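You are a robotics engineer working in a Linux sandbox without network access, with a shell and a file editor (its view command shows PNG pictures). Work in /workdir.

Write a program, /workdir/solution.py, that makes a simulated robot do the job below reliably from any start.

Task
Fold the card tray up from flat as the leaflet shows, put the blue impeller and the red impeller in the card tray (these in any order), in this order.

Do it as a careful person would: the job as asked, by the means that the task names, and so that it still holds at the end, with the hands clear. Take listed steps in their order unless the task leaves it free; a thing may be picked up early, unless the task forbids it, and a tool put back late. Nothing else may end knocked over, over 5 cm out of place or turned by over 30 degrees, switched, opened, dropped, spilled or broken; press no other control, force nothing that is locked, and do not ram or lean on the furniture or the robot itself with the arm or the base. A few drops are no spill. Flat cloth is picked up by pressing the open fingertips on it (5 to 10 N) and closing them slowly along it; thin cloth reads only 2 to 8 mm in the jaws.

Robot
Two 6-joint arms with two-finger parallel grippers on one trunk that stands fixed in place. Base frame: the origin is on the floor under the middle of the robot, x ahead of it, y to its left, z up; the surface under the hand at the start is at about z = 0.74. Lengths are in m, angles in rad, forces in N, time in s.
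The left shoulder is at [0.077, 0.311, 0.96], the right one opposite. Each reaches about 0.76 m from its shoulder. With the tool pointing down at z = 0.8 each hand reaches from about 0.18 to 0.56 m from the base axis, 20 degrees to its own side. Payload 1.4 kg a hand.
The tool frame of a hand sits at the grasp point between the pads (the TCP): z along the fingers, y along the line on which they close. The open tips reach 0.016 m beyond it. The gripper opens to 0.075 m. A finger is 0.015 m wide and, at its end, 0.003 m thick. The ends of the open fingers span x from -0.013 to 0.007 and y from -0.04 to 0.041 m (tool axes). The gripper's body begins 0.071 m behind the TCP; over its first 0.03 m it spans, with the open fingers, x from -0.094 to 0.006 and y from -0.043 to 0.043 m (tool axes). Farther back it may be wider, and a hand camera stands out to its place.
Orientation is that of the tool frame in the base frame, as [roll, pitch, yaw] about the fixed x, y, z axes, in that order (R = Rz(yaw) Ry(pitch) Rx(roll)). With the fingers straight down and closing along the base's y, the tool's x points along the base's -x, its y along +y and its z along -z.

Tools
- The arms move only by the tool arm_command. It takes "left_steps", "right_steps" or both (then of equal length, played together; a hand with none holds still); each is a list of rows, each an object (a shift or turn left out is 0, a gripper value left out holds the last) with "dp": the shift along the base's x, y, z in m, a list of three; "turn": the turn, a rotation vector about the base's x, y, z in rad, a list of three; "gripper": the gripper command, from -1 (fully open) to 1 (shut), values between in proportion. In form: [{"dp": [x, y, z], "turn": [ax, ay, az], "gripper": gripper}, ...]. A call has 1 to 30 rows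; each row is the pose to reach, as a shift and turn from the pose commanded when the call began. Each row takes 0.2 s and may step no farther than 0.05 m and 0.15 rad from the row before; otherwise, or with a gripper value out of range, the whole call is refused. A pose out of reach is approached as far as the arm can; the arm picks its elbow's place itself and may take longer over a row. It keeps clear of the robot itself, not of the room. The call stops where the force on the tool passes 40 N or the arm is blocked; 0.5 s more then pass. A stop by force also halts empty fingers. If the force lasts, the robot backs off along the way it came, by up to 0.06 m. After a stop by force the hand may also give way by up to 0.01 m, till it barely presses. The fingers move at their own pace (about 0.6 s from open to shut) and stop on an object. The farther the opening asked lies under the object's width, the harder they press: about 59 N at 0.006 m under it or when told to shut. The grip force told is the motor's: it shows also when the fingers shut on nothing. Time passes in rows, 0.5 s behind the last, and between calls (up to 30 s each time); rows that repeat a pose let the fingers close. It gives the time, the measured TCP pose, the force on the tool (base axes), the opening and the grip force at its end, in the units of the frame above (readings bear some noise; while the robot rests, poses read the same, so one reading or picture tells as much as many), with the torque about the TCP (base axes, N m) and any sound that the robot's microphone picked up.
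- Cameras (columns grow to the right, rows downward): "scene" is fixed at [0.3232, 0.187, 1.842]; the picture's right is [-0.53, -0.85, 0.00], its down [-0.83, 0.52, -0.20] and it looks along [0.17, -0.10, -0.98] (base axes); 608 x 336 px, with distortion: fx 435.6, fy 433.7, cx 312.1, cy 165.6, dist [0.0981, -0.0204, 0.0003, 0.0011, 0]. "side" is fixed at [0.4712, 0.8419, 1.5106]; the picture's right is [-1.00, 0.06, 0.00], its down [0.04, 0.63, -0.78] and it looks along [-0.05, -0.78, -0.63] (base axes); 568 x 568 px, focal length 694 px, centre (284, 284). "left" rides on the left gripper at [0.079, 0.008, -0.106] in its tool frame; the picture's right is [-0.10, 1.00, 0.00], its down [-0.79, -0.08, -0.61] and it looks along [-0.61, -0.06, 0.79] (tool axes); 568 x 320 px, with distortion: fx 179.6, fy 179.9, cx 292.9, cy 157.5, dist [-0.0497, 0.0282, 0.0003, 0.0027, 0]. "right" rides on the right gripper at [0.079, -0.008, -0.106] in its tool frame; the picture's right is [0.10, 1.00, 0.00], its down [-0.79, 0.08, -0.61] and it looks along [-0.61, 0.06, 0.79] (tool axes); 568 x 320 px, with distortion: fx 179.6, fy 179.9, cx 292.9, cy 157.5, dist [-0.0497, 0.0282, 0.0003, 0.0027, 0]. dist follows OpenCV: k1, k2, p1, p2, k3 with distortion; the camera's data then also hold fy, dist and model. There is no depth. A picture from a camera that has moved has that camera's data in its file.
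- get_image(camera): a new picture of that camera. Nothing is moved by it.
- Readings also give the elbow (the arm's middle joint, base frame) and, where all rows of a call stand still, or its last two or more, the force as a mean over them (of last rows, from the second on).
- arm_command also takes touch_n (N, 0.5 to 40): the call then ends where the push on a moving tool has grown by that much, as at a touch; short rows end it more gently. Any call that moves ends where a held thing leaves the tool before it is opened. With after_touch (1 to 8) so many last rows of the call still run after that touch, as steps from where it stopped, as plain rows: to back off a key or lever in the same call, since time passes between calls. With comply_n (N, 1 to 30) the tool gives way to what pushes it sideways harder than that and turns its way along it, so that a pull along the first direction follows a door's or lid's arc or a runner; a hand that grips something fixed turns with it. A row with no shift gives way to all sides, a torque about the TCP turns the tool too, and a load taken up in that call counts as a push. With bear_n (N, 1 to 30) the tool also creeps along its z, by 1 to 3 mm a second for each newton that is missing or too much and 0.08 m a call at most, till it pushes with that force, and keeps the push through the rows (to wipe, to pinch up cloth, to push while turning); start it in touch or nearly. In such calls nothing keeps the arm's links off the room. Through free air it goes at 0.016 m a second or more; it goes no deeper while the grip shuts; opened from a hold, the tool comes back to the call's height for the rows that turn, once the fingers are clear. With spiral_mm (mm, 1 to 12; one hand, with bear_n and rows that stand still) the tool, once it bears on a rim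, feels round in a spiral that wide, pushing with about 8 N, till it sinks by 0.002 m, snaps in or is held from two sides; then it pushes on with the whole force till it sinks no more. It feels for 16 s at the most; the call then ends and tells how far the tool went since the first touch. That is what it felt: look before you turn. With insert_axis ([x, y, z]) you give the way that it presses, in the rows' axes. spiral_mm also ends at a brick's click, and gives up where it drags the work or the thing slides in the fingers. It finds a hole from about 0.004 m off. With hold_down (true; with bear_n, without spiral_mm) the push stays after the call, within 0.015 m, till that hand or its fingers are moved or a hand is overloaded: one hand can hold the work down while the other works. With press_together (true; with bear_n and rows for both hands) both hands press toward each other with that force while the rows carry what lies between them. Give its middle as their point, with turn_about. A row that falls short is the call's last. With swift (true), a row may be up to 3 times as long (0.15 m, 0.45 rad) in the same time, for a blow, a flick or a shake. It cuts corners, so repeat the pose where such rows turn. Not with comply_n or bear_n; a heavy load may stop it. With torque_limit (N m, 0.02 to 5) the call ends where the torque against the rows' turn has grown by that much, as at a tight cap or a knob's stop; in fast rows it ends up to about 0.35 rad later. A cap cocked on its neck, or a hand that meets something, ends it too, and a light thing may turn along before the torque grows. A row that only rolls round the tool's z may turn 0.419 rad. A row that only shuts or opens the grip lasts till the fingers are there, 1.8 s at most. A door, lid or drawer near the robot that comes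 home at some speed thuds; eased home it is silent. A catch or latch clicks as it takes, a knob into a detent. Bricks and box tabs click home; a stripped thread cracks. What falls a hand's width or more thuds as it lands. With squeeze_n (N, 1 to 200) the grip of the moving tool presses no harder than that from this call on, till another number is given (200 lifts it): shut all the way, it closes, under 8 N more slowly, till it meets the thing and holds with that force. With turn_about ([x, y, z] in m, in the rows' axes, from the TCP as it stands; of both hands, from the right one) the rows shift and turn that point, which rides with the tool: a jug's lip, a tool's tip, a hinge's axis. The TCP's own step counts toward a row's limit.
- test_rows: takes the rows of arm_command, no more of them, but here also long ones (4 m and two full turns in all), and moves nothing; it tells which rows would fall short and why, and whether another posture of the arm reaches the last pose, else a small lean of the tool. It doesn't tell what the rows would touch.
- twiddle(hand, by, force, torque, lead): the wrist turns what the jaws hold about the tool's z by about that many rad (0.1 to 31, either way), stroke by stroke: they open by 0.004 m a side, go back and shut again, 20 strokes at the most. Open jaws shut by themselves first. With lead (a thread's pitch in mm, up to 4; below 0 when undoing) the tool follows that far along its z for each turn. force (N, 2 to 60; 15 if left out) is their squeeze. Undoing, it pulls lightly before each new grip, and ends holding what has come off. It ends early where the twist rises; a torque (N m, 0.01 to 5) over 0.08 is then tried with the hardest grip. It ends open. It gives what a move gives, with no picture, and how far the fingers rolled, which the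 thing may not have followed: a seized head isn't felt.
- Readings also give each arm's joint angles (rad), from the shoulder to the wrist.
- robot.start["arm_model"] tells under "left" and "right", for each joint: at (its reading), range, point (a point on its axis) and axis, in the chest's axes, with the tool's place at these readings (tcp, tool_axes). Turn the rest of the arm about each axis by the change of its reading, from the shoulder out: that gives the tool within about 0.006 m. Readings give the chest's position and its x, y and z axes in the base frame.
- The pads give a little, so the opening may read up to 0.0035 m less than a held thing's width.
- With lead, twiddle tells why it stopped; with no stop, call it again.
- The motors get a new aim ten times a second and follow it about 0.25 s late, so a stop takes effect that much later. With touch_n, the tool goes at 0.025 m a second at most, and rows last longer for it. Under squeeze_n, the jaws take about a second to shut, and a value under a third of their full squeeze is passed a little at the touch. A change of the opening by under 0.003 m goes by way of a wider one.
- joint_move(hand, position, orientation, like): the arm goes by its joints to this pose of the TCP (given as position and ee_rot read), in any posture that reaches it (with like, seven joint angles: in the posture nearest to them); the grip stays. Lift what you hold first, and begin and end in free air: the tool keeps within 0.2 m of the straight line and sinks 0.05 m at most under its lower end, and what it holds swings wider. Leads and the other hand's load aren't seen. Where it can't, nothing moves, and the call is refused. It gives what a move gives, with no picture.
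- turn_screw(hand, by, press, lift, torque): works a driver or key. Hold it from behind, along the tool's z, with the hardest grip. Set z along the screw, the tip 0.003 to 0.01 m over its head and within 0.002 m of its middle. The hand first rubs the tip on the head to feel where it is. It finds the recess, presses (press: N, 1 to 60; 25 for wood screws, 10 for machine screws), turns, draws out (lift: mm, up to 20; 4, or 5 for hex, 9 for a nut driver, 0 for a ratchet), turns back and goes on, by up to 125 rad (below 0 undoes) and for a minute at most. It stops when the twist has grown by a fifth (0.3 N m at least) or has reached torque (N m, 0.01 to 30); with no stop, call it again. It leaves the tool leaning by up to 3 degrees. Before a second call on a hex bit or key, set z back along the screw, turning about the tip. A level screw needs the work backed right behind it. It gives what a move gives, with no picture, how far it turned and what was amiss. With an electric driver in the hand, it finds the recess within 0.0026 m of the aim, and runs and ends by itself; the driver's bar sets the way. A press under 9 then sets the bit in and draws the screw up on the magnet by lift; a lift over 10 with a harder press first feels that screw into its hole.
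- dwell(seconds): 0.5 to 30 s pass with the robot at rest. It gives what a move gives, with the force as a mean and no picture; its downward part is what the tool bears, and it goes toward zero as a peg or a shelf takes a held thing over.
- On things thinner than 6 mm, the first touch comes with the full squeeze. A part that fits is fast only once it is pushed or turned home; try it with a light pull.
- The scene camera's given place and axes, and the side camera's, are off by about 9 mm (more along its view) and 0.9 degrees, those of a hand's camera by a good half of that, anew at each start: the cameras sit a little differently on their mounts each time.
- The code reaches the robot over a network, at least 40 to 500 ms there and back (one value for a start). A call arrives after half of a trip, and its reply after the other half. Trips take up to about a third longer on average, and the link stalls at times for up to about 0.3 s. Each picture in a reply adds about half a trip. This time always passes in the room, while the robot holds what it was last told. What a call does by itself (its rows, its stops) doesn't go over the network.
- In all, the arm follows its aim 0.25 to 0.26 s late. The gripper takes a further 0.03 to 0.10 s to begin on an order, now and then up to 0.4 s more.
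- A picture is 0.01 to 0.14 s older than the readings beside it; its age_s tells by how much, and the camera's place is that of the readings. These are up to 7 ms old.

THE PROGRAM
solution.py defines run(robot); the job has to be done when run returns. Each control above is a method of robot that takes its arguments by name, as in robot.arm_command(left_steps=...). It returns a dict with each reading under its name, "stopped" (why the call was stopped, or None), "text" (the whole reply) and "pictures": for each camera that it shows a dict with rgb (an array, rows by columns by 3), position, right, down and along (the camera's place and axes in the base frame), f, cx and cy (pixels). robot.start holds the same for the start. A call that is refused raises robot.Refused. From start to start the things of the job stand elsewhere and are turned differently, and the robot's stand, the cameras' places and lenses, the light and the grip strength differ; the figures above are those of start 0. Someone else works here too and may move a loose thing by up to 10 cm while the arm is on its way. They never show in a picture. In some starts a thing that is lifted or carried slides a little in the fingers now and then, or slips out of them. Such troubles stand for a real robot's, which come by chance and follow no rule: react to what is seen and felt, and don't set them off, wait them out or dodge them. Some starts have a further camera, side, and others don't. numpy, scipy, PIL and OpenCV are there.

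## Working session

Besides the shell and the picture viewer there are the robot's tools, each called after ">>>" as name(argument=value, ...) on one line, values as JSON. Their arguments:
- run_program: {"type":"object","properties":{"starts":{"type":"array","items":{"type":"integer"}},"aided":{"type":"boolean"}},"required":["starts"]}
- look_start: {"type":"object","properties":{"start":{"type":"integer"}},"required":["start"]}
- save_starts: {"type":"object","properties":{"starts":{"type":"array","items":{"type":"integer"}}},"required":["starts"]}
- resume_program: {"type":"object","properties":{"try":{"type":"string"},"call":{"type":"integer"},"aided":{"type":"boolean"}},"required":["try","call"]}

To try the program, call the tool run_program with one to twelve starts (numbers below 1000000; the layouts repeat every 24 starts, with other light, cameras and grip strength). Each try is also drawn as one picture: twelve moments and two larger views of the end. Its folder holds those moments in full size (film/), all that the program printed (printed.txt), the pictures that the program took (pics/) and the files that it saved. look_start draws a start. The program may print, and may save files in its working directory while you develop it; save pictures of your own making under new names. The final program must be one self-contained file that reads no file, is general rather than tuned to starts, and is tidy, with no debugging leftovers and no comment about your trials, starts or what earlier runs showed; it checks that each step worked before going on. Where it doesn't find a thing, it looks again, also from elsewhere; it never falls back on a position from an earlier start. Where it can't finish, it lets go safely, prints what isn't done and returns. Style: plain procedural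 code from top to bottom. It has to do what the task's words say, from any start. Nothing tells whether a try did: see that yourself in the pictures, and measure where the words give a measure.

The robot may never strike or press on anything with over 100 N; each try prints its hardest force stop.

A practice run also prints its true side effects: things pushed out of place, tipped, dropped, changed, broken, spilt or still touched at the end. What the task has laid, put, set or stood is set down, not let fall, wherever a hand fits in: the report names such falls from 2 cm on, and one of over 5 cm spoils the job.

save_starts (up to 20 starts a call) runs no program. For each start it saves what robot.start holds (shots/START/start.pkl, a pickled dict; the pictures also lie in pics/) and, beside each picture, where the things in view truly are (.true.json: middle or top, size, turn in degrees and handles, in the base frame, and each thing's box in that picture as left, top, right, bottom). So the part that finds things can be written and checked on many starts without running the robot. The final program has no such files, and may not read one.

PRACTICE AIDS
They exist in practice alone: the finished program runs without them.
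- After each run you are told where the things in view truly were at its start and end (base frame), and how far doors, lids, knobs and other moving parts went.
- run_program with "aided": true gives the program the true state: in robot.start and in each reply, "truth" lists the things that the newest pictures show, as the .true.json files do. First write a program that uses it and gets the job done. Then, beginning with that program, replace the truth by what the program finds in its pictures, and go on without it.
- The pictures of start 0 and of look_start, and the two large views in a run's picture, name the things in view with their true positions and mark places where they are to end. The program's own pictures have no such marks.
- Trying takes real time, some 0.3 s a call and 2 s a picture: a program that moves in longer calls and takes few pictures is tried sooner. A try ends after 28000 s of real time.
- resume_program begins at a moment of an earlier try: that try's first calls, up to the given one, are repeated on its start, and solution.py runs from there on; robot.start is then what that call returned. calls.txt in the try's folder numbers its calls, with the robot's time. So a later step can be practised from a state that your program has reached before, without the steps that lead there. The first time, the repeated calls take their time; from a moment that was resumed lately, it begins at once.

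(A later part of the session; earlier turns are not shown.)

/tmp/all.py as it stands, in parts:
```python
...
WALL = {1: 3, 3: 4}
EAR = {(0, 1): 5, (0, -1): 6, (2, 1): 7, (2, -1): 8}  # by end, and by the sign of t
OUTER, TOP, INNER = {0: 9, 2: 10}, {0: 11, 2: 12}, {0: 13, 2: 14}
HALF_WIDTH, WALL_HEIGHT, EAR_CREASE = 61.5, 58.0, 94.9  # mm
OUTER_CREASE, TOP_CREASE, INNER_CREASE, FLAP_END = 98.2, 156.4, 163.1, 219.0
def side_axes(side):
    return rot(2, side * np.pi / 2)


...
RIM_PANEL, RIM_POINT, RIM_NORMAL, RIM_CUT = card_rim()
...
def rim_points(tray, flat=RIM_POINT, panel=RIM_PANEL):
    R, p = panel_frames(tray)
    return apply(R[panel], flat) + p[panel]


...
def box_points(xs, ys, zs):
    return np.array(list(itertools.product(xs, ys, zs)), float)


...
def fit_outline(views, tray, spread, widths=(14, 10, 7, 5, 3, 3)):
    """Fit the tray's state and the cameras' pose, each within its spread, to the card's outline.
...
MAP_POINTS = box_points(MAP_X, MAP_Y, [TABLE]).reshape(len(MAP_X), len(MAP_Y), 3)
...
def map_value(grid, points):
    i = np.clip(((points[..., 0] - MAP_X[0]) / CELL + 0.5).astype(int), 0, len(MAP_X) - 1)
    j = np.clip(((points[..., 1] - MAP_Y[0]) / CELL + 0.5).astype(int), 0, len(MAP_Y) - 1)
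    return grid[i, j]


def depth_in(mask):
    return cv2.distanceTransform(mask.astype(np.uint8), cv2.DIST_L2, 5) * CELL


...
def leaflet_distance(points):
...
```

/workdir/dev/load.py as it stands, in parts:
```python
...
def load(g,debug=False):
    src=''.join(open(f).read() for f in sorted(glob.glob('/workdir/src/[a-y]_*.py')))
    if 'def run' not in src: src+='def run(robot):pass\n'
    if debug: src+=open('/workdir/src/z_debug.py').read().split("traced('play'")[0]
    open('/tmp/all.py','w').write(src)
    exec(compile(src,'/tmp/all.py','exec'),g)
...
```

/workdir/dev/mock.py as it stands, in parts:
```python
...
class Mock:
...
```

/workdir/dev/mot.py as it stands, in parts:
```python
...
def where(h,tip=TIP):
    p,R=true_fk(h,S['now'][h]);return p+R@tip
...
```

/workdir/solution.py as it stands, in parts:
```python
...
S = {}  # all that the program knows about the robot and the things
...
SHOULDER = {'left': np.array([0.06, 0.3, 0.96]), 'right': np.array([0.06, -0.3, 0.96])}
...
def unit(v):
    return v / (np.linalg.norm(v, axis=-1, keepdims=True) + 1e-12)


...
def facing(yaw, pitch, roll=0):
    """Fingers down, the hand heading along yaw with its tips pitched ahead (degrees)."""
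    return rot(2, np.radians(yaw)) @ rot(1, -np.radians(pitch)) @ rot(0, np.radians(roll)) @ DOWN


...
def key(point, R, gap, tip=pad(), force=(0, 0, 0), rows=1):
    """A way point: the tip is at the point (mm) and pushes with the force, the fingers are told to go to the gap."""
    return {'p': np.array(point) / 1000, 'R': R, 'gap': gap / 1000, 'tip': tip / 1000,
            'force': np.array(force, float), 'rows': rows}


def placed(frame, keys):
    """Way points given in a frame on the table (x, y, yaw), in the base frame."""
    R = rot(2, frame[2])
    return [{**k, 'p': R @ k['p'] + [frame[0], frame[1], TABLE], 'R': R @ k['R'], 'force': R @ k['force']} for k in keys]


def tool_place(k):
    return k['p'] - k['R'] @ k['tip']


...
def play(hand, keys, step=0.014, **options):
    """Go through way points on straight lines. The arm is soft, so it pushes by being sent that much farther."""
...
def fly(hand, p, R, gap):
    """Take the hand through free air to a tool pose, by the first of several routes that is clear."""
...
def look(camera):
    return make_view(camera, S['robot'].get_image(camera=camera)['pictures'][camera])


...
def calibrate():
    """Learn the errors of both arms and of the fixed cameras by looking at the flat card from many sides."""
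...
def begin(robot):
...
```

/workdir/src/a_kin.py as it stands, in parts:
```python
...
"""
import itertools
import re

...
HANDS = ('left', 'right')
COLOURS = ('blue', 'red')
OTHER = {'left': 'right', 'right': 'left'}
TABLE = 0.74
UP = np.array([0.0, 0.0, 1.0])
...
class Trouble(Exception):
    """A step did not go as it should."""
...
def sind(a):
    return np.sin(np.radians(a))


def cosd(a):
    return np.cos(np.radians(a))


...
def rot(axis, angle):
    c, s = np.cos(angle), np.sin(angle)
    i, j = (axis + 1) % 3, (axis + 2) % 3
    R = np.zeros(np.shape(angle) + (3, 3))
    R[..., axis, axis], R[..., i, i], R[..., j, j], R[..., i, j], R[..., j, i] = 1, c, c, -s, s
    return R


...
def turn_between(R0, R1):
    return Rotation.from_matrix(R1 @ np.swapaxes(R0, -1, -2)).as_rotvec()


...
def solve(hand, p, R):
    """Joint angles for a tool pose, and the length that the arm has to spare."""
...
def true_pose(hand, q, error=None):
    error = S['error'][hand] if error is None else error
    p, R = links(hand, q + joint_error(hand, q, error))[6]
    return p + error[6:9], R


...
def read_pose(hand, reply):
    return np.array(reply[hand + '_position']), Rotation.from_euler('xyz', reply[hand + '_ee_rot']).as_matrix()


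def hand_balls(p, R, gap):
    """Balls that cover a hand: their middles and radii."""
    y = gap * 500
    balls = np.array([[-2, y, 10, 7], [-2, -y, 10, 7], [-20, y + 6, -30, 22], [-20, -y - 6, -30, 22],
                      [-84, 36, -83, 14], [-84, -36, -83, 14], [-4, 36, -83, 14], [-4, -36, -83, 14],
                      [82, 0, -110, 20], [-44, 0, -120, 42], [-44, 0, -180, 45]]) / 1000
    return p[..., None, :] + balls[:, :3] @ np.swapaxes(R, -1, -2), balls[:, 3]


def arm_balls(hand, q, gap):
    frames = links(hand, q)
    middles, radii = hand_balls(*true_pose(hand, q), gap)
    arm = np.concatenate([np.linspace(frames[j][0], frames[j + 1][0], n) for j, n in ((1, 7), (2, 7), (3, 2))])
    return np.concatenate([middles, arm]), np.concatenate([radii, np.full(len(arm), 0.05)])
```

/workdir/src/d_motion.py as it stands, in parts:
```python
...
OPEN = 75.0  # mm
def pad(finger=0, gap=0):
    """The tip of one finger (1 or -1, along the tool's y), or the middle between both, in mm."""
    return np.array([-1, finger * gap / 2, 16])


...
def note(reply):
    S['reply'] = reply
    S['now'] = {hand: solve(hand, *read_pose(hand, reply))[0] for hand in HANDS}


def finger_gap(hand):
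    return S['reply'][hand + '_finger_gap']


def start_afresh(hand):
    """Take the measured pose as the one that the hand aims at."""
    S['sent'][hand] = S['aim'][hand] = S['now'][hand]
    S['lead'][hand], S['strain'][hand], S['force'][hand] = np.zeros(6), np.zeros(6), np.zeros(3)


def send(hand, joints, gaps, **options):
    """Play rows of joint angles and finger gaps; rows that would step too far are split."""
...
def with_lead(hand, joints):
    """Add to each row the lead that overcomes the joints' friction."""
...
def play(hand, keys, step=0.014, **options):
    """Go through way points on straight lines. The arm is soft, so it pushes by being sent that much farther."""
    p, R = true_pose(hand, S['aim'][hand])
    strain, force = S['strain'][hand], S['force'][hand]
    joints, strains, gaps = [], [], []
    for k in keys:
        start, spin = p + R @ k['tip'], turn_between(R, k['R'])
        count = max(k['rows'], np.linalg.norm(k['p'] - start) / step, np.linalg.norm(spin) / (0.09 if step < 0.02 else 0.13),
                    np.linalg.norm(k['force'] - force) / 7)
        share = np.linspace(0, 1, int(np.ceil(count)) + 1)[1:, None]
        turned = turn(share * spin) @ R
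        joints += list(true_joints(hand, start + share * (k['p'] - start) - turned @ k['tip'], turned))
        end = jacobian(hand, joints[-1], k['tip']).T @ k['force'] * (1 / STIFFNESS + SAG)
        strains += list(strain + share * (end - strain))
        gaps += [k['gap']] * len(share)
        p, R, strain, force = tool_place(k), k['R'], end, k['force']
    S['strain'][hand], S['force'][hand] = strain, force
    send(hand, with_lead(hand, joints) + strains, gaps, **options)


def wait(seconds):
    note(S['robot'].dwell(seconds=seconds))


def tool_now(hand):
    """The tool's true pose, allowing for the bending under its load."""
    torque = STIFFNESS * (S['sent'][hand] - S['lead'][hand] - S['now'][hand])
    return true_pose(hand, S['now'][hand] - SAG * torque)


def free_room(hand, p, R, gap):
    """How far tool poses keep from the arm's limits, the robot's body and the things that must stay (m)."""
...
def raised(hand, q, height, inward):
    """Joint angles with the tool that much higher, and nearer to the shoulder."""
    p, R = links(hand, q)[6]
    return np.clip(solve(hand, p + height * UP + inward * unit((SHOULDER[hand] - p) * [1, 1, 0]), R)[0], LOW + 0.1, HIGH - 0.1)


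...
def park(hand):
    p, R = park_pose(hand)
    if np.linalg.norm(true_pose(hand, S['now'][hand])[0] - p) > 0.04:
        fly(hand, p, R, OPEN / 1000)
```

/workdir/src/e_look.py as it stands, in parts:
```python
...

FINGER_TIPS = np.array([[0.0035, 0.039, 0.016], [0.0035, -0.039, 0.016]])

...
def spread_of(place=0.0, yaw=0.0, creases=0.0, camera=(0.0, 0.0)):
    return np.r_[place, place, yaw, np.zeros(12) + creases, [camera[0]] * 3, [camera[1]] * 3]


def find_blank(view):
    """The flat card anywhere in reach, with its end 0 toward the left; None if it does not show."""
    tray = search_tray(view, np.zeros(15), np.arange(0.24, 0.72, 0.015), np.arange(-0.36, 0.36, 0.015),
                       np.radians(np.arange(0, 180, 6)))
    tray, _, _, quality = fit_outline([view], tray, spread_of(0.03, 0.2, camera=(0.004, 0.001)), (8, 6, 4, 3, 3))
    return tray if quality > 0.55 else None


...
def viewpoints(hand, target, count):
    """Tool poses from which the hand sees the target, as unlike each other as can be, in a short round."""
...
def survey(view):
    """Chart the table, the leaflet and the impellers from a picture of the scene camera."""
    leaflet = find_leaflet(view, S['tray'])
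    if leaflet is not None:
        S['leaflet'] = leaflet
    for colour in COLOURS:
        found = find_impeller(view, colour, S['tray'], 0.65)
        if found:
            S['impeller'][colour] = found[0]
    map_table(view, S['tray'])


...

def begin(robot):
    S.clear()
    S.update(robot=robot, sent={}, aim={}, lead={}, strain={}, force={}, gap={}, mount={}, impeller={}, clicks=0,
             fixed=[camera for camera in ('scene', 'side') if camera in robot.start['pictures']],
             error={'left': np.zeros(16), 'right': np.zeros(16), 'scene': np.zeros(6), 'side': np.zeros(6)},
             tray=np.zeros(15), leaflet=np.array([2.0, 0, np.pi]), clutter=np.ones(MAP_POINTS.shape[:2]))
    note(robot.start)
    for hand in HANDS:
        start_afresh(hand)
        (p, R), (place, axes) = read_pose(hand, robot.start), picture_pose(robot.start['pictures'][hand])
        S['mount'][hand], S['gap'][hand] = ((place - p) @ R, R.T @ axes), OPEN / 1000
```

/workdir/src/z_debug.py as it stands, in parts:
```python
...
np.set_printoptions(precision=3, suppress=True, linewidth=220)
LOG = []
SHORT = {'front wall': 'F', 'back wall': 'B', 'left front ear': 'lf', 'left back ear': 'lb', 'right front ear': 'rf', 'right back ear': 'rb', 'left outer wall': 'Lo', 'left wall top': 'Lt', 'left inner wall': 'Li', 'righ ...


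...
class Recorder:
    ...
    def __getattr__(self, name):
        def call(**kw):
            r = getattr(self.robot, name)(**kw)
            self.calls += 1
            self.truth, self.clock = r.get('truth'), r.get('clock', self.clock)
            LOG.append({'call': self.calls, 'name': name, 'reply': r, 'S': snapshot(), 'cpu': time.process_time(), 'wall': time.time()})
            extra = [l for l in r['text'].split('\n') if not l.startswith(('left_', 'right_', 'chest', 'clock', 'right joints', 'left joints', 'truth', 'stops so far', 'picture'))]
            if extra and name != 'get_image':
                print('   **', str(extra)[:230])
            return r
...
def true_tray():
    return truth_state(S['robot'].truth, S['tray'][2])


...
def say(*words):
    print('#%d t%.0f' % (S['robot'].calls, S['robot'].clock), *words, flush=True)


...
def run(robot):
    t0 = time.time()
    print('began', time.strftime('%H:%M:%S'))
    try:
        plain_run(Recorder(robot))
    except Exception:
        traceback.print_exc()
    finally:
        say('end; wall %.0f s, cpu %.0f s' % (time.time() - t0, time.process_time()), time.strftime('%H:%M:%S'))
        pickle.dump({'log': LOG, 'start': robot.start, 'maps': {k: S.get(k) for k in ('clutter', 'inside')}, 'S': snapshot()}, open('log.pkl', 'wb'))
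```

```bash
cd /workdir && sed -i 's/\[\[0.0035, 0.039, 0.016\], \[0.0035, -0.039, 0.016\]\]/[[0.0057, 0.0397, 0.016], [0.0057, -0.0397, 0.016]]/' src/e_look.py; for r in 024 025 026 027; do echo == $r; cut -c1-170 runs/${r}_start16/printed.txt | grep -v "^  File\|^    " | head -9; done
```

```text
== 024
r t132 let go want [-40 -62  46] err [-1.5  2.   0.2] rot [0 0 0] F [0 0 1] gap 49.9/0 F=80 B=77 lf=-1 rf=-1 @[4 1 1] 55 0
F=80 B=77 lf=-1 rf=-1 @[4 1 1] 55 0
r t138 press want [-40  -3   3] err [-1.8  0.2  1.2] rot [-1  0  0] F [  0  -3 -22] gap 75.1/0 F=80 B=77 lf=-1 rf=-1 @[0 0 1] 55 0
r t139 roll want [-40  -3   3] err [-3.4  0.8  1.6] rot [1 0 0] F [ -1  -3 -18] gap 74.5/0 F=84 B=77 lf=-1 rf=-1 @[0 0 1] 55 0
r t141 roll want [-40  -3   3] err [-3.4  0.9  2.5] rot [0 1 0] F [  0  -2 -19] gap 73.9/0 F=95 B=77 lf=-1 rf=-1 @[0 0 1] 55 0
r t142 close want [-40  -3   3] err [-4.2  0.3  0.8] rot [0 1 0] F [  0  -2 -20] gap 58.9/0 F=110 B=77 lf=-1 rf=-1 @[0 0 1] 55 0
r t143 close want [-40  -3   3] err [-3.9 -0.3  1.7] rot [-1  1  1] F [  0  -2 -21] gap 49.0/0 F=120 B=77 lf=-1 rf=-1 @[0 0 1] 55 0
r t144 close want [-40  -3   3] err [-3.7 -2.   2.1] rot [-1  1  1] F [  0  -1 -22] gap 39.4/0 F=133 B=77 lf=-1 rf=-1 @[0 0 1] 55 0
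r t145 close want [-40  -3   3] err [-4.  -7.6  2.6] rot [-3  1  0] F [  0   0 -22] gap 32.2/3 F=138 B=77 lf=-7 rf=-7 @[0 0 1] 55 0
== 025
r t135 press want [-40   1   3] err [-1.6 -0.2  1.5] rot [0 0 0] F [  0  -3 -23] gap 75.1/0 F=80 B=77 lf=-1 rf=-1 @[0 0 1] 55 0
r t138 roll want [-40   1   3] err [-5.1  2.6 -1.3] rot [1 1 1] F [ -1   4 -20] gap 49.0/0 F=127 B=77 lf=-1 rf=-1 @[0 0 1] 55 0
r t139 close want [-40   1   3] err [-5.4  1.8 -1.5] rot [1 1 1] F [ -1   8 -23] gap 42.3/2 F=138 B=77 lf=-7 rf=-7 @[0 0 1] 55 0
r t141 close want [-40   1   3] err [-5.4 -1.2 -1.1] rot [0 2 1] F [ -1   8 -24] gap 37.4/5 F=142 B=77 lf=-16 rf=-16 @[-1  1  1] 55 0
r t142 close want [-40   1   3] err [-5.5 -4.1 -0.7] rot [-1  2  1] F [ -1   8 -26] gap 31.9/7 F=146 B=77 lf=-26 rf=-26 @[-1  3  1] 55 0
r t143 close want [-40   1   3] err [-5.7 -5.8  0. ] rot [-2  2  1] F [ -1   8 -28] gap 26.1/7 F=149 B=77 lf=-36 rf=-36 @[0 6 1] 55 0
r t144 close want [-40   1   3] err [-5.6 -6.9 -0.6] rot [-3  2  1] F [ -1   9 -27] gap 21.2/6 F=154 B=77 lf=-55 rf=-55 Lo=1 Ro=1 @[-1  8  1] 54 0
r t152 off want [-40   1  80] err [-0.8  0.6 -0.3] rot [0 0 0] F [0 0 1] gap 75.1/0 F=91 B=77 lf=-29 rf=-29 Lo=1 Ro=1 @[0 9 1] 54 0
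== 026
r t156 press want [-30   6   3] err [-2.9  1.3  1.5] rot [0 0 0] F [  0   3 -20] gap 74.8/0 F=91 B=77 lf=-29 rf=-29 Lo=1 Ro=1 @[0 0 1] 54 0
r t158 roll want [-30   6   3] err [-3.1 -2.8  1.8] rot [-2  2  0] F [  0  -5 -21] gap 43.8/0 F=91 B=133 lf=-29 rf=-29 @[0 0 1] 54 0
r t161 close want [-30   6   3] err [-3.8  2.2  2.4] rot [0 2 0] F [  1  -9 -26] gap 30.2/6 F=91 B=142 lf=-29 lb=-14 rf=-29 rb=-14 Lo=1 @[ 0 -7  1] 55 0
STOP stopped in row 2 (right hand): the force on the tool passed its limit at 40 N (the readings are from after the stop); the commanded pose is now the measured one
   ** ['stopped in row 2 (right hand): the force on the tool passed its limit at 40 N (the readings are from after the stop); the commanded pose is now the measured one']
Traceback (most recent call last):
RuntimeError: short
== 027
r t156 press want [-30   6   3] err [-2.3  1.   2. ] rot [0 0 0] F [  0   3 -19] gap 74.8/0 F=91 B=77 lf=-29 rf=-29 Lo=1 Ro=1 @[0 0 1] 54 0
r t158 roll want [-30   6   3] err [-3.3 -3.   1.9] rot [-2  2  0] F [  0  -5 -20] gap 43.8/0 F=91 B=133 lf=-29 rf=-29 @[0 0 1] 54 0
STOP stopped in row 8 (right hand): the force on the tool passed its limit at 40 N (the readings are from after the stop); the commanded pose is now the measured one
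   ** ['stopped in row 8 (right hand): the force on the tool passed its limit at 40 N (the readings are from after the stop); the commanded pose is now the measured one']
Traceback (most recent call last):
RuntimeError: short
```

```bash
cd /workdir && python3 - <<'E'
p='/workdir/src/z_debug.py';s=open(p).read()
s=s.replace("    print('#%d t%.0f' % (S['robot'].calls, S['robot'].clock), *words, flush=True)","    print('#%d t%.0f' % (S['robot'].calls, S['robot'].clock), *words, flush=True, file=TRACE)")
s=s.replace("LOG = []\n","LOG = []\nTRACE = open('trace.txt', 'w')\n").replace("print('   **', str(extra)[:230])","print('   **', str(extra)[:230], file=TRACE)")
s=s.replace("    print('began', time.strftime('%H:%M:%S'))\n","")
open(p,'w').write(s)
E
cat > dev/job_drag.py <<'E'
def drag(hand,d,N,gap,ff=0):
    pose=S['tray'][:3].copy();goal=pose+d
    heading=np.degrees(np.arctan2(*(pose[:2]-SHOULDER[hand][:2])[::-1])-pose[2]-d[2]/2)
    R=facing(heading,12);k=lambda z,N=0,rows=1:key((0,0,z),R,gap,force=(0,0,-N),rows=rows)
    h=placed(pose,[k(100)])[0];fly(hand,tool_place(h),h['R'],gap/1000)
    play(hand,placed(pose,[k(14),k(3,0,3),k(3,N,2)]),step=0.02)
    ks=[placed(pose+d*s,[k(3,N)])[0] for s in np.linspace(0,1,5)[1:]]
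    for q in ks:q['force']=q['force']+np.r_[unit(d[:2]),0]*ff*N
    S['tray'][:3]=goal
    play(hand,ks)
    play(hand,placed(goal,[k(3,N,2),k(4,0,2)]))
    play(hand,placed(goal,[k(100)]),step=0.025)
    look('scene');S['tray'][:3]=true_tray()[:3]+S['off'];say('goal',goal-S['off'],'got',true_tray()[:3])
def run(robot):
    begin(robot)
    calibrate();look('scene');S['off']=S['tray'][:3]-true_tray()[:3]
    drag('right',np.array([-0.04,-0.03,-0.4]),6,55)
    drag('right',np.array([0.03,0.04,0.4]),10,55,0.4)
    drag('right',np.array([-0.05,0.0,-0.2]),4,70,0.4)
E
cat src/[a-e]_*.py dev/job_drag.py src/z_debug.py > solution.py
```

```text
(no output)
```

>>> run_program(starts=[16,15], aided=true)

```text
start 16: the program ran to its end; ended at 73 s after 42 calls; force stops 0; side effects: sample tray is still touched; picture: runs/036_start16/film.png
truly, at the start (base frame, m): card tray middle [0.452, 0.013, 0.741], turned 90.0 degrees; blue impeller middle [0.731, -0.324, 0.763], turned 85.0 degrees; card tray inside top [0.448, 0.013, 0.743], turned 90.0 degrees; red impeller middle [0.301, 0.288, 0.763], turned 134.0 degrees; card tray right back ear middle [0.362, 0.135, 0.741], turned to 0.0 degrees (shut 90.0, open 0.0); card tray right wall top middle [0.451, 0.173, 0.741], turned to 0.0 degrees (shut 90.0, open 0.0); card tray right outer wall middle [0.451, 0.141, 0.741], turned to 0.0 degrees (shut 90.0, open 0.0); card tray right inner wall middle [0.45, 0.205, 0.741], turned to 0.0 degrees (shut 90.0, open 0.0); card tray back wall middle [0.361, 0.013, 0.741], turned to 0.0 degrees (shut 90.0, open 0.0); card tray right front ear middle [0.54, 0.136, 0.741], turned to 0.0 degrees (shut 90.0, open 0.0); new disc middle [0.46, 0.39, 0.748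], turned -82.0 degrees; card tray left back ear middle [0.363, -0.11, 0.741], turned to 0.0 degrees (shut 90.0, open 0.0); card tray front wall middle [0.542, 0.014, 0.741], turned to 0.0 degrees (shut 90.0, open 0.0); card tray left outer wall middle [0.453, -0.114, 0.741], turned to 0.0 degrees (shut 90.0, open 0.0); card tray left wall top middle [0.453, -0.147, 0.741], turned to 0.0 degrees (shut 90.0, open 0.0); card tray left inner wall middle [0.453, -0.178, 0.741], turned to 0.0 degrees (shut 90.0, open 0.0)
truly, at the end (base frame, m): card tray middle [0.458, 0.024, 0.741], turned 92.0 degrees; blue impeller middle [0.731, -0.324, 0.763], turned 85.0 degrees; card tray inside top [0.454, 0.023, 0.743], turned 92.0 degrees; red impeller middle [0.301, 0.288, 0.763], turned 134.0 degrees; card tray front wall middle [0.548, 0.027, 0.742], turned to 0.2 degrees (shut 90.0, open 0.0); card tray back wall middle [0.367, 0.02, 0.742], turned to 0.1 degrees (shut 90.0, open 0.0); card tray right outer wall middle [0.453, 0.151, 0.742], turned to 0.1 degrees (shut 90.0, open 0.0); card tray left outer wall middle [0.463, -0.104, 0.742], turned to 0.2 degrees (shut 90.0, open 0.0); card tray right front ear middle [0.542, 0.149, 0.742], turned to 0.0 degrees (shut 90.0, open 0.0); card tray right back ear middle [0.364, 0.142, 0.742], turned to 0.0 degrees (shut 90.0, open 0.0); card tray right wall top middle [0.452, 0.183, 0.742], turned to 0.0 degrees (shut 90.0, open 0.0); card tray left front ear middle [0.552, -0.095, 0.742], turned to 0.0 degrees (shut 90.0, open 0.0); card tray left back ear middle [0.373, -0.102, 0.742], turned to 0.0 degrees (shut 90.0, open 0.0); card tray left wall top middle [0.464, -0.136, 0.742], turned to -0.0 degrees (shut 90.0,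 open 0.0); card tray right inner wall middle [0.45, 0.215, 0.742], turned to 0.0 degrees (shut 90.0, open 0.0); card tray left inner wall middle [0.465, -0.168, 0.742], turned to -0.0 degrees (shut 90.0, open 0.0)
truly, parts that move: card tray right back ear turns from 90 (shut) to 0 (open) degrees: 0 at the start, 0 to 0 on the way, 0 at the end; card tray right wall top turns from 90 (shut) to 0 (open) degrees: 0 at the start, 0 to 0 on the way, 0 at the end; card tray right outer wall turns from 90 (shut) to 0 (open) degrees: 0 at the start, 0 to 0.1 on the way, 0.1 at the end; card tray right inner wall turns from 90 (shut) to 0 (open) degrees: 0 at the start, 0 to 0 on the way, 0 at the end; card tray back wall turns from 90 (shut) to 0 (open) degrees: 0 at the start, 0 to 0.2 on the way, 0.1 at the end; card tray right front ear turns from 90 (shut) to 0 (open) degrees: 0 at the start, 0 to 0 on the way, 0 at the end; card tray left back ear turns from 90 (shut) to 0 (open) degrees: 0 at the start, 0 to 0 on the way, 0 at the end; card tray front wall turns from 90 (shut) to 0 (open) degrees: 0 at the start, 0 to 0.2 on the way, 0.2 at the end
Traceback (most recent call last):
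  File "solution.py", line 1042, in run
    plain_run(Recorder(robot))
    ~~~~~~~~~^^^^^^^^^^^^^^^^^
  File "solution.py", line 937, in run
    drag('right',np.array([0.03,0.04,0.4]),10,55,0.4)
    ~~~~^^^^^^^^^^^^^^^^^^^^^^^^^^^^^^^^^^^^^^^^^^^^^
  File "solution.py", line 931, in drag
    play(hand,placed(goal,[k(100)]),step=0.025)
    ~~~~^^^^^^^^^^^^^^^^^^^^^^^^^^^^^^^^^^^^^^^
  File "solution.py", line 1010, in outer
    result = inner(*args, **kw)
  File "solution.py", line 657, in play
    joints += list(true_joints(hand, start + share * (k['p'] - start) - turned @ k['tip'], turned))
                   ~~~~~~~~~~~^^^^^^^^^^^^^^^^^^^^^^^^^^^^^^^^^^^^^^^^^^^^^^^^^^^^^^^^^^^^^^^^^^^^
  File "solution.py", line 141, in true_joints
    raise Trouble(f'the {hand} hand cannot reach there')
<run_path>.Trouble: the right hand cannot reach there

start 15: the program ran to its end; ended at 81 s after 50 calls; force stops 0; side effects: none; picture: runs/036_start15/film.png
truly, at the start (base frame, m): card tray middle [0.442, -0.092, 0.741], turned -93.0 degrees; blue impeller middle [0.607, -0.235, 0.763], turned -73.0 degrees; card tray inside top [0.446, -0.092, 0.743], turned -93.0 degrees; red impeller middle [0.328, 0.302, 0.763], turned 150.0 degrees; card tray left front ear middle [0.359, 0.034, 0.741], turned to 0.0 degrees (shut 90.0, open 0.0); card tray right front ear middle [0.347, -0.21, 0.741], turned to 0.0 degrees (shut 90.0, open 0.0); card tray front wall middle [0.352, -0.088, 0.741], turned to 0.0 degrees (shut 90.0, open 0.0); card tray left wall top middle [0.45, 0.068, 0.741], turned to 0.0 degrees (shut 90.0, open 0.0); card tray left outer wall middle [0.448, 0.035, 0.741], turned to 0.0 degrees (shut 90.0, open 0.0); card tray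 left inner wall middle [0.451, 0.1, 0.741], turned to 0.0 degrees (shut 90.0, open 0.0); card tray right outer wall middle [0.436, -0.219, 0.741], turned to 0.0 degrees (shut 90.0, open 0.0); card tray right wall top middle [0.435, -0.252, 0.741], turned to 0.0 degrees (shut 90.0, open 0.0); card tray right inner wall middle [0.433, -0.283, 0.741], turned to 0.0 degrees (shut 90.0, open 0.0); card tray left back ear middle [0.537, 0.026, 0.741], turned to 0.0 degrees (shut 90.0, open 0.0); card tray right back ear middle [0.526, -0.218, 0.741], turned to 0.0 degrees (shut 90.0, open 0.0); card tray back wall middle [0.533, -0.096, 0.741], turned to 0.0 degrees (shut 90.0, open 0.0)
truly, at the end (base frame, m): card tray middle [0.41, -0.088, 0.741], turned -94.0 degrees; blue impeller middle [0.607, -0.235, 0.763], turned -73.0 degrees; card tray inside top [0.414, -0.088, 0.743], turned -94.0 degrees; red impeller middle [0.328, 0.302, 0.763], turned 150.0 degrees; card tray front wall middle [0.319, -0.082, 0.742], turned to 0.1 degrees (shut 90.0, open 0.0); card tray back wall middle [0.5, -0.094, 0.742], turned to 0.1 degrees (shut 90.0, open 0.0); card tray right outer wall middle [0.401, -0.215, 0.741], turned to 0.0 degrees (shut 90.0, open 0.0); card tray right front ear middle [0.313, -0.204, 0.742], turned to 0.0 degrees (shut 90.0, open 0.0); card tray left outer wall middle [0.418, 0.04, 0.741], turned to 0.0 degrees (shut 90.0, open 0.0); card tray left front ear middle [0.328, 0.04, 0.742], turned to 0.2 degrees (shut 90.0, open 0.0); card tray right wall top middle [0.399, -0.247, 0.742], turned to 0.0 degrees (shut 90.0, open 0.0); card tray right back ear middle [0.491, -0.215, 0.742], turned to 0.0 degrees (shut 90.0, open 0.0); card tray left wall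 top middle [0.42, 0.072, 0.742], turned to 0.0 degrees (shut 90.0, open 0.0); card tray left back ear middle [0.507, 0.029, 0.742], turned to 0.0 degrees (shut 90.0, open 0.0); card tray right inner wall middle [0.397, -0.279, 0.742], turned to 0.0 degrees (shut 90.0, open 0.0); card tray left inner wall middle [0.422, 0.104, 0.742], turned to 0.0 degrees (shut 90.0, open 0.0)
truly, parts that move: card tray left front ear turns from 90 (shut) to 0 (open) degrees: 0 at the start, 0 to 0.2 on the way, 0.2 at the end; card tray right front ear turns from 90 (shut) to 0 (open) degrees: 0 at the start, 0 to 0 on the way, 0 at the end; card tray front wall turns from 90 (shut) to 0 (open) degrees: 0 at the start, 0 to 0.1 on the way, 0.1 at the end; card tray left wall top turns from 90 (shut) to 0 (open) degrees: 0 at the start, 0 to 0 on the way, 0 at the end; card tray left outer wall turns from 90 (shut) to 0 (open) degrees: 0 at the start, 0 to 0.2 on the way, 0 at the end; card tray left inner wall turns from 90 (shut) to 0 (open) degrees: 0 at the start, 0 to 0 on the way, 0 at the end; card tray right outer wall turns from 90 (shut) to 0 (open) degrees: 0 at the start, 0 to 0 on the way, 0 at the end; card tray right wall top turns from 90 (shut) to 0 (open) degrees: 0 at the start, 0 to 0 on the way, 0 at the end
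```

```bash
cd /workdir && for d in runs/036*; do echo $d; grep -v sight $d/trace.txt | tail -22 | cut -c1-150; done
```

```text
runs/036_start15
    [-0.1  0.  -0.1  0.   0.3 -1.   0.1 -0.1  0.  -0.5  0.1  0.  -0.2 -0.1  0.2 -0. ] 
    [-0.1 -0.1 -0.   0.1 -0.2 -0.1  0.  -0.   0.1 -0.  -0.  -0.1  0.   0.   0.  -0. ]
#30 t50 arms @440,-93,87.3 W 0/0 E0 0/0 E2 0/0 F0 0/0/0 F2 0/0/0 true @442,-92,87.0 W ?/ 
    [-0.2 -0.  -0.2  0.1  0.2 -1.4  0.  -0.3  0.1 -0.6 -0.   0.2 -0.8 -0.2  0.4 -0. ] 
    [-0.  -0.5  0.   0.4 -0.3 -0.6  0.1  0.2  0.1  0.3 -0.2  0.6  0.   0.   0.3 -0.1]
#31 t50 survey [0.646 0.108 3.159] {'blue': array([ 0.605, -0.236,  0.74 ]), 'red': array([0.324, 0.303, 0.74 ])} [-0.006  0.006  0.001 -0.001  0.006 
#34 t58 r drag to [0 0 3] err [2 2 2] F [ 0  0 -6] gap 55.1/0 @442,-92,87.4 W 0/0 E0 0/0 E2 0/0 F0 0/0/0 F2 0/0/0
#35 t60 r drag to [0 0 3] err [ 14 -11   3] F [-2  1 -4] gap 54.9/0 @423,-108,85.0 W 0/0 E0 0/0 E2 0/0 F0 0/0/0 F2 0/0/0
#36 t62 r drag to [0 0 4] err [ 5 -5  2] F [-1  1  1] gap 55.1/0 @420,-110,84.8 W 0/0 E0 0/0 E2 0/0 F0 0/0/0 F2 0/0/0
#37 t63 r drag to [  0   0 100] err [-3 -1  0] F [0 0 1] gap 55.1/0 @420,-110,84.8 W 0/0 E0 0/0 E2 0/0 F0 0/0/0 F2 0/0/0
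#38 t63 goal [ 0.402 -0.122  1.118] got [ 0.42  -0.11   1.479]
#40 t67 r drag to [0 0 3] err [0 1 2] F [  0   0 -10] gap 54.9/0 @420,-110,84.8 W 0/0 E0 0/0 E2 0/0 F0 0/0/0 F2 0/0/0
#41 t69 r drag to [0 0 3] err [-4 11  2] F [  3  -4 -11] gap 55.1/0 @436,-89,88.8 W 0/0 E0 0/0 E2 0/0 F0 0/0/0 F2 0/0/0
#42 t71 r drag to [0 0 4] err [-4 10  1] F [ 1 -2 -2] gap 55.1/0 @436,-89,88.8 W 0/0 E0 0/0 E2 0/0 F0 0/0/0 F2 0/0/0
#43 t72 r drag to [  0   0 100] err [ 1  2 -1] F [0 0 1] gap 55.1/0 @436,-89,88.8 W 0/0 E0 0/0 E2 0/0 F0 0/0/0 F2 0/0/0
#44 t72 goal [ 0.45  -0.07   1.879] got [ 0.436 -0.089  1.55 ]
#46 t76 r drag to [0 0 3] err [-1  0  2] F [ 0  0 -5] gap 69.9/0 @436,-89,88.8 W 0/0 E0 0/0 E2 0/0 F0 0/0/0 F2 0/0/0
#47 t78 r drag to [0 0 3] err [ 4 -5  3] F [-1  2 -4] gap 69.9/0 @410,-88,86.2 W 0/0 E0 0/0 E2 0/0 F0 0/0/0 F2 0/0/0
#48 t79 r drag to [0 0 4] err [ 3 -4  2] F [0 1 1] gap 69.9/0 @410,-88,86.5 W 0/0 E0 0/0 E2 0/0 F0 0/0/0 F2 0/0/0
#49 t80 r drag to [  0   0 100] err [-2  1  0] F [0 0 0] gap 69.9/0 @410,-88,86.2 W 0/0 E0 0/0 E2 0/0 F0 0/0/0 F2 0/0/0
#50 t80 goal [ 0.386 -0.089  1.35 ] got [ 0.41  -0.088  1.505]
#50 t80 end; wall 106 s, cpu 5 s 19:24:44
runs/036_start16
#3 t4 survey [ 0.654 -0.02   3.159] {'blue': array([ 0.755, -0.313,  0.74 ]), 'red': array([0.326, 0.294, 0.74 ])} [0. 0. 0. 0. 0. 0.] [0. 0. 0. 0. 0.
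#5 t9 arms @456,16,90.0 W 0/0 E0 0/0 E2 0/0 F0 0/0/0 F2 0/0/0 true @452,13,90.3 W 0/0 
    [ 0.9 -0.3 -0.2  0.6  0.8  0.2  0.3  0.1  0.3 -0.3  0.3 -0.4 -0.1  0.1 -0.1 -0. ] 
    [-0.  0.  0. -0.  0. -0.  0.  0. -0.  0. -0. -0. -0.  0. -0.  0.]
#18 t32 arms @454,20,90.9 W 0/0 E0 0/0 E2 0/0 F0 0/0/0 F2 0/0/0 true @452,13,90.3 W 0/0 
    [ 1.  -0.4 -0.1  0.8  0.7  0.5  0.4  0.1  0.3  0.3  1.1 -0.4 -0.5 -0.1 -0.4 -0.1] 
    [-0.3 -0.6 -0.1  0.4 -0.8 -0.2 -0.1 -0.1  0.2  0.1 -0.1 -0.3  0.2 -0.   0.1 -0.1]
#30 t51 arms @449,14,90.9 W 0/0 E0 0/0 E2 0/0 F0 0/0/0 F2 0/0/0 true @452,13,90.0 W ?/? 
    [ 0.4 -0.3 -0.1  0.9  0.7  0.9  0.5 -0.4  0.2  0.5  1.3 -0.7 -0.7 -0.3 -0.5 -0.1] 
    [ 1.1 -0.6 -0.2  0.5 -1.7 -1.3 -0.2  0.5  0.3  1.8 -0.1 -0.7  0.1 -0.2  0.3 -0.1]
#31 t51 survey [ 0.63  -0.028  3.159] {'blue': array([ 0.733, -0.32 ,  0.74 ]), 'red': array([0.297, 0.288, 0.74 ])} [-0.024 -0.006  0.009 -0.004  0.0
#34 t60 r drag to [0 0 3] err [1 3 5] F [ 0  0 -6] gap 54.8/0 @452,13,90.3 W 0/0 E0 0/0 E2 0/0 F0 0/0/0 F2 0/0/0
#35 t63 r drag to [0 0 3] err [ 20 -12   6] F [-2  2 -5] gap 55.1/0 @442,5,88.2 W 0/0 E0 0/0 E2 0/0 F0 0/0/0 F2 0/0/0
#36 t64 r drag to [0 0 4] err [12 -6  5] F [-1  1  0] gap 55.1/0 @438,3,87.7 W 0/0 E0 0/0 E2 0/0 F0 0/0/0 F2 0/0/0
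#37 t66 r drag to [  0   0 100] err [-1  1 -2] F [0 0 1] gap 55.1/0 @438,2,88.0 W 0/0 E0 0/0 E2 0/0 F0 0/0/0 F2 0/0/0
#38 t66 goal [ 0.412 -0.017  1.171] got [0.438 0.002 1.535]
#40 t69 r drag to [0 0 3] err [-1  0  4] F [  0   0 -10] gap 54.8/0 @438,2,88.0 W 0/0 E0 0/0 E2 0/0 F0 0/0/0 F2 0/0/0
#41 t72 r drag to [0 0 3] err [-4  8  4] F [  3  -4 -11] gap 55.1/0 @458,23,92.0 W 0/0 E0 0/0 E2 0/0 F0 0/0/0 F2 0/0/0
#42 t73 r drag to [0 0 4] err [-2  5  4] F [ 1 -2 -4] gap 55.1/0 @458,24,92.3 W 0/0 E0 0/0 E2 0/0 F0 0/0/0 F2 0/0/0
#42 t73 end; wall 93 s, cpu 5 s 19:24:31
```

```bash
cd /workdir && cat > src/f_paths.py <<'E'
# ---------------------------------------------------------------- hand paths
# Way points in the frame of one side of the tray: (n, t, height) in mm, angles in degrees.
# A stance tells which hand works on which side, heading along t (face 1), against it (-1) or
# toward the tray's middle (0), with its fingertips pitched so far ahead, and where along the side.

Stance = collections.namedtuple('Stance', 'hand side face pitch t')
GRIP_DEPTH, HELD_ANGLE = 26, 88


def along(stance, roll=0):
    """The hand rolled toward the tray's middle. The finger numbered like the face is the inner one."""
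    return rot(1, -np.radians(roll)) @ facing(90 * stance.face, stance.pitch)


def inward(pitch, lean=0):
    return rot(0, -np.radians(lean)) @ facing(180, pitch)


def hover(stance, n, gap=OPEN, height=110):
    return key((n, stance.t if stance.face else 0, height), along(stance) if stance.face else inward(stance.pitch), gap)


def prise_path(stance, angle, span=None):
    """One finger pins the card just inside a crease, the other nips the panel's edge, and the hand rolls to lift it.

    Gives the way points for pressing, nipping, rolling and leaving; span is the gap measured at the nip."""
    crease, length, inset = (HALF_WIDTH, WALL_HEIGHT, 7) if stance.side in WALL else (INNER_CREASE, FLAP_END - INNER_CREASE, 9)
    face, down = stance.face, (0, 0, -20)
    span = span or length * cosd(angle) + 1.5 * sind(angle) + inset
    wide = min(OPEN, span + 8)
    roll, share = (-3, 0.25) if angle < 8 else (-1.5, 0)

    def pin(height, roll, apart, gap, force=(0, 0, 0), share=0, rows=1):
        R = along(stance, roll)
        point = [crease - inset, stance.t, height] - R[:, 1] * face * apart * share
        return key(point, R, gap, pad(face, apart * (1 - 2 * share)), force, rows)

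    press = [pin(length * sind(angle) + 16, roll, wide, wide), pin(9, roll, wide, wide), pin(2, roll, wide, wide, rows=2),
             pin(3, roll, wide, wide, down, share, 3)]
    nip = [pin(3, roll, span, span - 15, down, share, 3)]
    rolls = np.r_[np.linspace(roll, 33, 9)[1:], [33] * 4]
    lift = [pin(3, r, span - inset * r / 150, span - 15, down) for r in rolls]
    leave = [pin(5, 20, OPEN, OPEN, rows=2), pin(28, 0, OPEN, OPEN)]
    return press, nip, lift, leave


def pinch_path(stance, angle):
    """Straddle a sloping wall and close on it. Gives those two paths and the depth of the grip."""
    face, lean = stance.face, 25 if angle < 27 else np.clip(75 - angle, -15, 12)
    R = along(stance, -lean)
    up, out = np.array([sind(lean), 0, cosd(lean)]), np.array([cosd(lean), 0, -sind(lean)])
    depth = min(GRIP_DEPTH, (WALL_HEIGHT * sind(angle) - 6.5) / cosd(lean))

    def needed(a):
        return (depth * max(sind(90 - lean - a), 0) + 3) / cosd(90 - lean - a)

    def outer(a, apart, gap, away=0, above=0, force=(0, 0, 0), rows=1):
        edge = np.array([HALF_WIDTH + WALL_HEIGHT * cosd(a) + 1.5 * sind(a), stance.t, 1.5 + WALL_HEIGHT * sind(a) - 1.5 * cosd(a)])
        return key(edge + away * out + above * up, R, gap, pad(-face, apart) - [0, 0, depth / cosd(stance.pitch)] * np.ones(3)
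                   + depth * np.tan(np.radians(stance.pitch)) * np.array([1, 0, 0]), force, rows)

    wide = min(72, needed(angle) + 26)
    straddle = [outer(angle, wide, wide, 9, depth + 15), outer(angle, wide, wide, 9), outer(angle, wide, wide, -2, rows=2)]
    close = [outer(angle, needed(angle) + 4, needed(angle) + 4, -2, rows=2)]
    close += [outer(a, needed(a), needed(a) - 3, force=(0, 0, -5)) for a in np.linspace(angle, 90 - lean, 7)[1:]]
    return straddle, close + [outer(90 - lean, 3, 0, force=(0, 0, -5), rows=2)], depth


def wall_key(stance, angle, depth=GRIP_DEPTH, gap=0, press=0, above=0, rows=1):
    """A wall held between the fingers at this angle; the tip is on its crease."""
    tip = pad() + (WALL_HEIGHT - depth) * np.array([-sind(stance.pitch), 0, cosd(stance.pitch)])
    return key((HALF_WIDTH, stance.t, 1.5 + above), along(stance, angle - 90), gap, tip, (0, 0, -press), rows)


def clamp_key(stance, n, angle=HELD_ANGLE, gap=0, press=0, above=0, rows=1):
    """A side wall held from the end of the tray, so far from its middle; the stance's t tells which wall."""
    sign, up = np.sign(stance.t), WALL_HEIGHT - GRIP_DEPTH + above
    point = (n, sign * (HALF_WIDTH + up * cosd(angle)), 1.5 + up * sind(angle))
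    return key(point, inward(stance.pitch, sign * (90 - angle)), gap, force=(0, 0, -press), rows=rows)


def ear_path(stance, wall, ear):
    """Push an ear in with the shut fingers, open them round its wall, and squeeze the ear toward that wall.

    Places are along the wall from the ear's crease, inward from the wall, and up the wall."""
    sign = np.sign(stance.t)
    axes = np.array([[1, 0, 0], [0, -sign * sind(wall), cosd(wall)], [0, sign * cosd(wall), sind(wall)]]).T

    def at(place, lean, gap, force=(0, 0), rows=1):
        return key([EAR_CREASE, sign * HALF_WIDTH, 1.5] + axes @ place, inward(stance.pitch, sign * (lean + 90 - wall)),
                   gap, pad(sign, gap), axes[:, :2] @ force, rows)

    behind = -27 + 48 * sind(min(ear, 0))
    push = [at((44, behind, 80), 12, 0), at((44, behind, 15), 12, 0), at((46, -7, 15), 20, 0, (0, 0.4)),
            at((46, 4, 15), 20, 0, (0, 0.6)), at((42, 18, 16), 16, 0, (-0.3, 0.6))]
    push += [at((34, 28, 22), 0, gap, (-0.5, 0.4)) for gap in range(0, 65, 8)]
    squeeze = [at((24, 35, 22), 0, 64, (-0.7, 0.3)), at((10, 39, 22), 0, 64, (-0.8, 0)), at((-8, 40, 22), 0, 62, (-0.8, -0.3)),
               at((-18, 38, 22), 0, 50, (-0.8, -0.5), 2), at((-32, 30, 22), 0, 31.5, (-0.6, 0), 3),
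               at((-44, 22.5, 22), 0, 24, (-0.5, 0), 2), at((-44, 22.5, 22), 0, 24, (-0.5, 0), 7)]
    leave = [at((-30, 38, 22), 0, 39.5, rows=2), at((-15, 47, 22), 0, 47, (0, 0.5), 2), at((-8, 54, 22), 0, 53, (0, 1), 2),
             at((-8, 68, 22), 0, 67, (0, 1), 2), at((-8, 66, 22), 0, OPEN, rows=2), at((-8, 66, 80), 0, OPEN)]
    return push, squeeze, leave


def flap_key(stance, n, height, finger, force=(0, 0), roll=-25, gap=50, rows=1):
    return key((n, stance.t, height), along(stance, roll), gap, pad(finger * stance.face, gap), (force[0], 0, force[1]), rows)


def scoop_path(stance, n, height):
    """The outer finger slides under the end flap's raised edge, which is at that place, and swings the flap up."""
    low = max(6, height / 2)
    keys = [flap_key(stance, n + 16, height + 28, -1), flap_key(stance, n + 15, low + 5, -1),
            flap_key(stance, n + 12, low, -1, rows=2), flap_key(stance, n - 10, low, -1, rows=2)]
    first = np.degrees(np.arctan2(low, n - 10 - OUTER_CREASE))
    for angle, radius in ((8, 108), (15, 106), (25, 103), (40, 98), (55, 95), (70, 94)):
        if angle > first + 2:
            force = (-1.2 * sind(angle) - 0.3, 1.2 * cosd(angle))
            keys.append(flap_key(stance, OUTER_CREASE + radius * cosd(angle), 1.5 + radius * sind(angle), -1, force))
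    return keys + [flap_key(stance, 98, 95, -1, (-2, 0), rows=4), flap_key(stance, 150, 100, -1, (-0.5, 0)),
                   flap_key(stance, 190, 112, -1)]


def roll_path(stance):
    """The inner finger pushes the flap up, over the ears and down inside; then both press it to the outer wall."""
    up = [flap_key(stance, 200, 112, 1), flap_key(stance, 197, 72, 1), flap_key(stance, 170, 74, 1, (-0.8, 0)),
          flap_key(stance, 135, 86, 1, (-1.6, 0.4)), flap_key(stance, 100, 93, 1, (-2, 0))]
    over = [flap_key(stance, 78, 87, 1, (-3, -1.2)), flap_key(stance, 63, 71, 1, (-1.2, -2.8)),
            flap_key(stance, 58, 52, 1, (-1.2, -2), -14, rows=3), flap_key(stance, 60, 37, 1, (-2, -1.8), -9, 43, 3),
            flap_key(stance, 67, 28, 1, (-3, -2), -6, 33, 3)]
    pinch = [flap_key(stance, 77, 24, 1, (-1, 0), -3, 21, 3), {**flap_key(stance, 89.5, 22, 1, roll=0, gap=9, rows=5), 'gap': 0}]
    leave = [flap_key(stance, 79, 22, 1, roll=0, gap=30, rows=3), flap_key(stance, 79, 85, 1, roll=0, gap=30)]
    return up, over, pinch, leave


def seat_path(stance, press):
    """Press on the rolled end with the shut fingers, so that its tabs go into their slots."""
    def at(height, force=0, rows=1):
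        return key((94, stance.t, height), inward(stance.pitch), 0, force=(0, 0, -force), rows=rows)
    return [at(92), at(72), at(62, rows=3), at(62, press / 2, 3), at(62, press, 3), at(62, press, 2)], [at(64, rows=2), at(92)]


def stem_key(heading, pitch, height=0, gap=0, rows=1):
    """An impeller held by its stem, in a frame at its foot, so far above the table."""
    return key((0, 0, 38 + pitch / 30 + height), facing(heading, pitch), gap, pad() - [0, 0, 6], rows=rows)


E
python3 - <<'E'
p='/workdir/src/f_paths.py';s=open(p).read()
s=s.replace('''        return key(edge + away * out + above * up, R, gap, pad(-face, apart) - [0, 0, depth / cosd(stance.pitch)] * np.ones(3)
                   + depth * np.tan(np.radians(stance.pitch)) * np.array([1, 0, 0]), force, rows)
''','''        return key(edge + away * out + above * up, R, gap, pad(-face, apart) + depth * up @ R, force, rows)
''')
s=s.replace("    tip = pad() + (WALL_HEIGHT - depth) * np.array([-sind(stance.pitch), 0, cosd(stance.pitch)])\n","    tip = pad() - (WALL_HEIGHT - depth) * along(stance)[2]\n")
open(p,'w').write(s)
p='/workdir/src/a_kin.py';s=open(p).read()
s=s.replace("import itertools\n","import collections\nimport itertools\n")
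a=s.index('def hand_balls');b=s.index('def arm_balls')
s=s[:a]+'''def hand_balls(p, R, gap):
    """Balls that cover a hand: their middles and radii."""
    balls = np.array([[-2, 0, 10, 7], [-2, 0, 10, 7], [-20, 6, -30, 22], [-20, -6, -30, 22],
                      [-84, 36, -83, 14], [-84, -36, -83, 14], [-4, 36, -83, 14], [-4, -36, -83, 14],
                      [82, 0, -110, 20], [-44, 0, -120, 42], [-44, 0, -180, 45]]) / 1000
    opening = np.multiply.outer(gap, np.outer([0.5, -0.5, 0.5, -0.5] + [0] * 7, [0, 1, 0]))
    return p[..., None, :] + (balls[:, :3] + opening) @ np.swapaxes(R, -1, -2), balls[:, 3]


'''+s[b:]
open(p,'w').write(s)
p='/workdir/src/d_motion.py';s=open(p).read()
s=s.replace('''    for k in keys:
        start, spin''','''    for k in keys:
        k = {**k, 'p': k['p'] + S['height error'][hand] * UP}
        start, spin''')
open(p,'w').write(s)
p='/workdir/src/e_look.py';s=open(p).read()
s=s.replace("    note(robot.start)\n","    S['height error'] = {'left': 0.0, 'right': 0.0}\n    note(robot.start)\n")
a=s.index('def begin');begin=s[a:];s=s[:a]
s+='''def locate(hand=None, changed=()):
    """Measure the tray and the impellers anew; changed names creases with the angles that they may have taken."""
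    views = [look(camera) for camera in ([hand] if hand else []) + S['fixed']]
    S['tray'] = track_tray(views, changed)
    if hand:
        near, _, _, quality = fit_outline(views[:1], S['tray'], spread_of(0.002, 0.012), (4, 3, 3))
        if quality > 0.4:
            S['tray'] = near
    for colour in COLOURS:
        found = find_impeller(views[1 if hand else 0], colour, S['impeller'].get(colour, S['tray']), 0.65)
        if found and found[1] > 0.6:
            S['impeller'][colour] = found[0]


def track_tray(views, changed):
    tray, _, _, quality = fit_outline(views, S['tray'], spread_of(0.015, 0.08, 0.1))
    return tray


'''
open(p,'w').write(s)
open('/workdir/src/y_run.py','w').write(begin.replace("clicks=0,","clicks=0,\n             holder=None, done=set(), tried=collections.Counter(),")+'''def run(robot):
    begin(robot)
    work()
''')
E
cat > src/g_plan.py <<'E'
# ---------------------------------------------------------------- choosing where and how to work
# A task is a stance with its way points. The merit of a tray pose for a task is the least room
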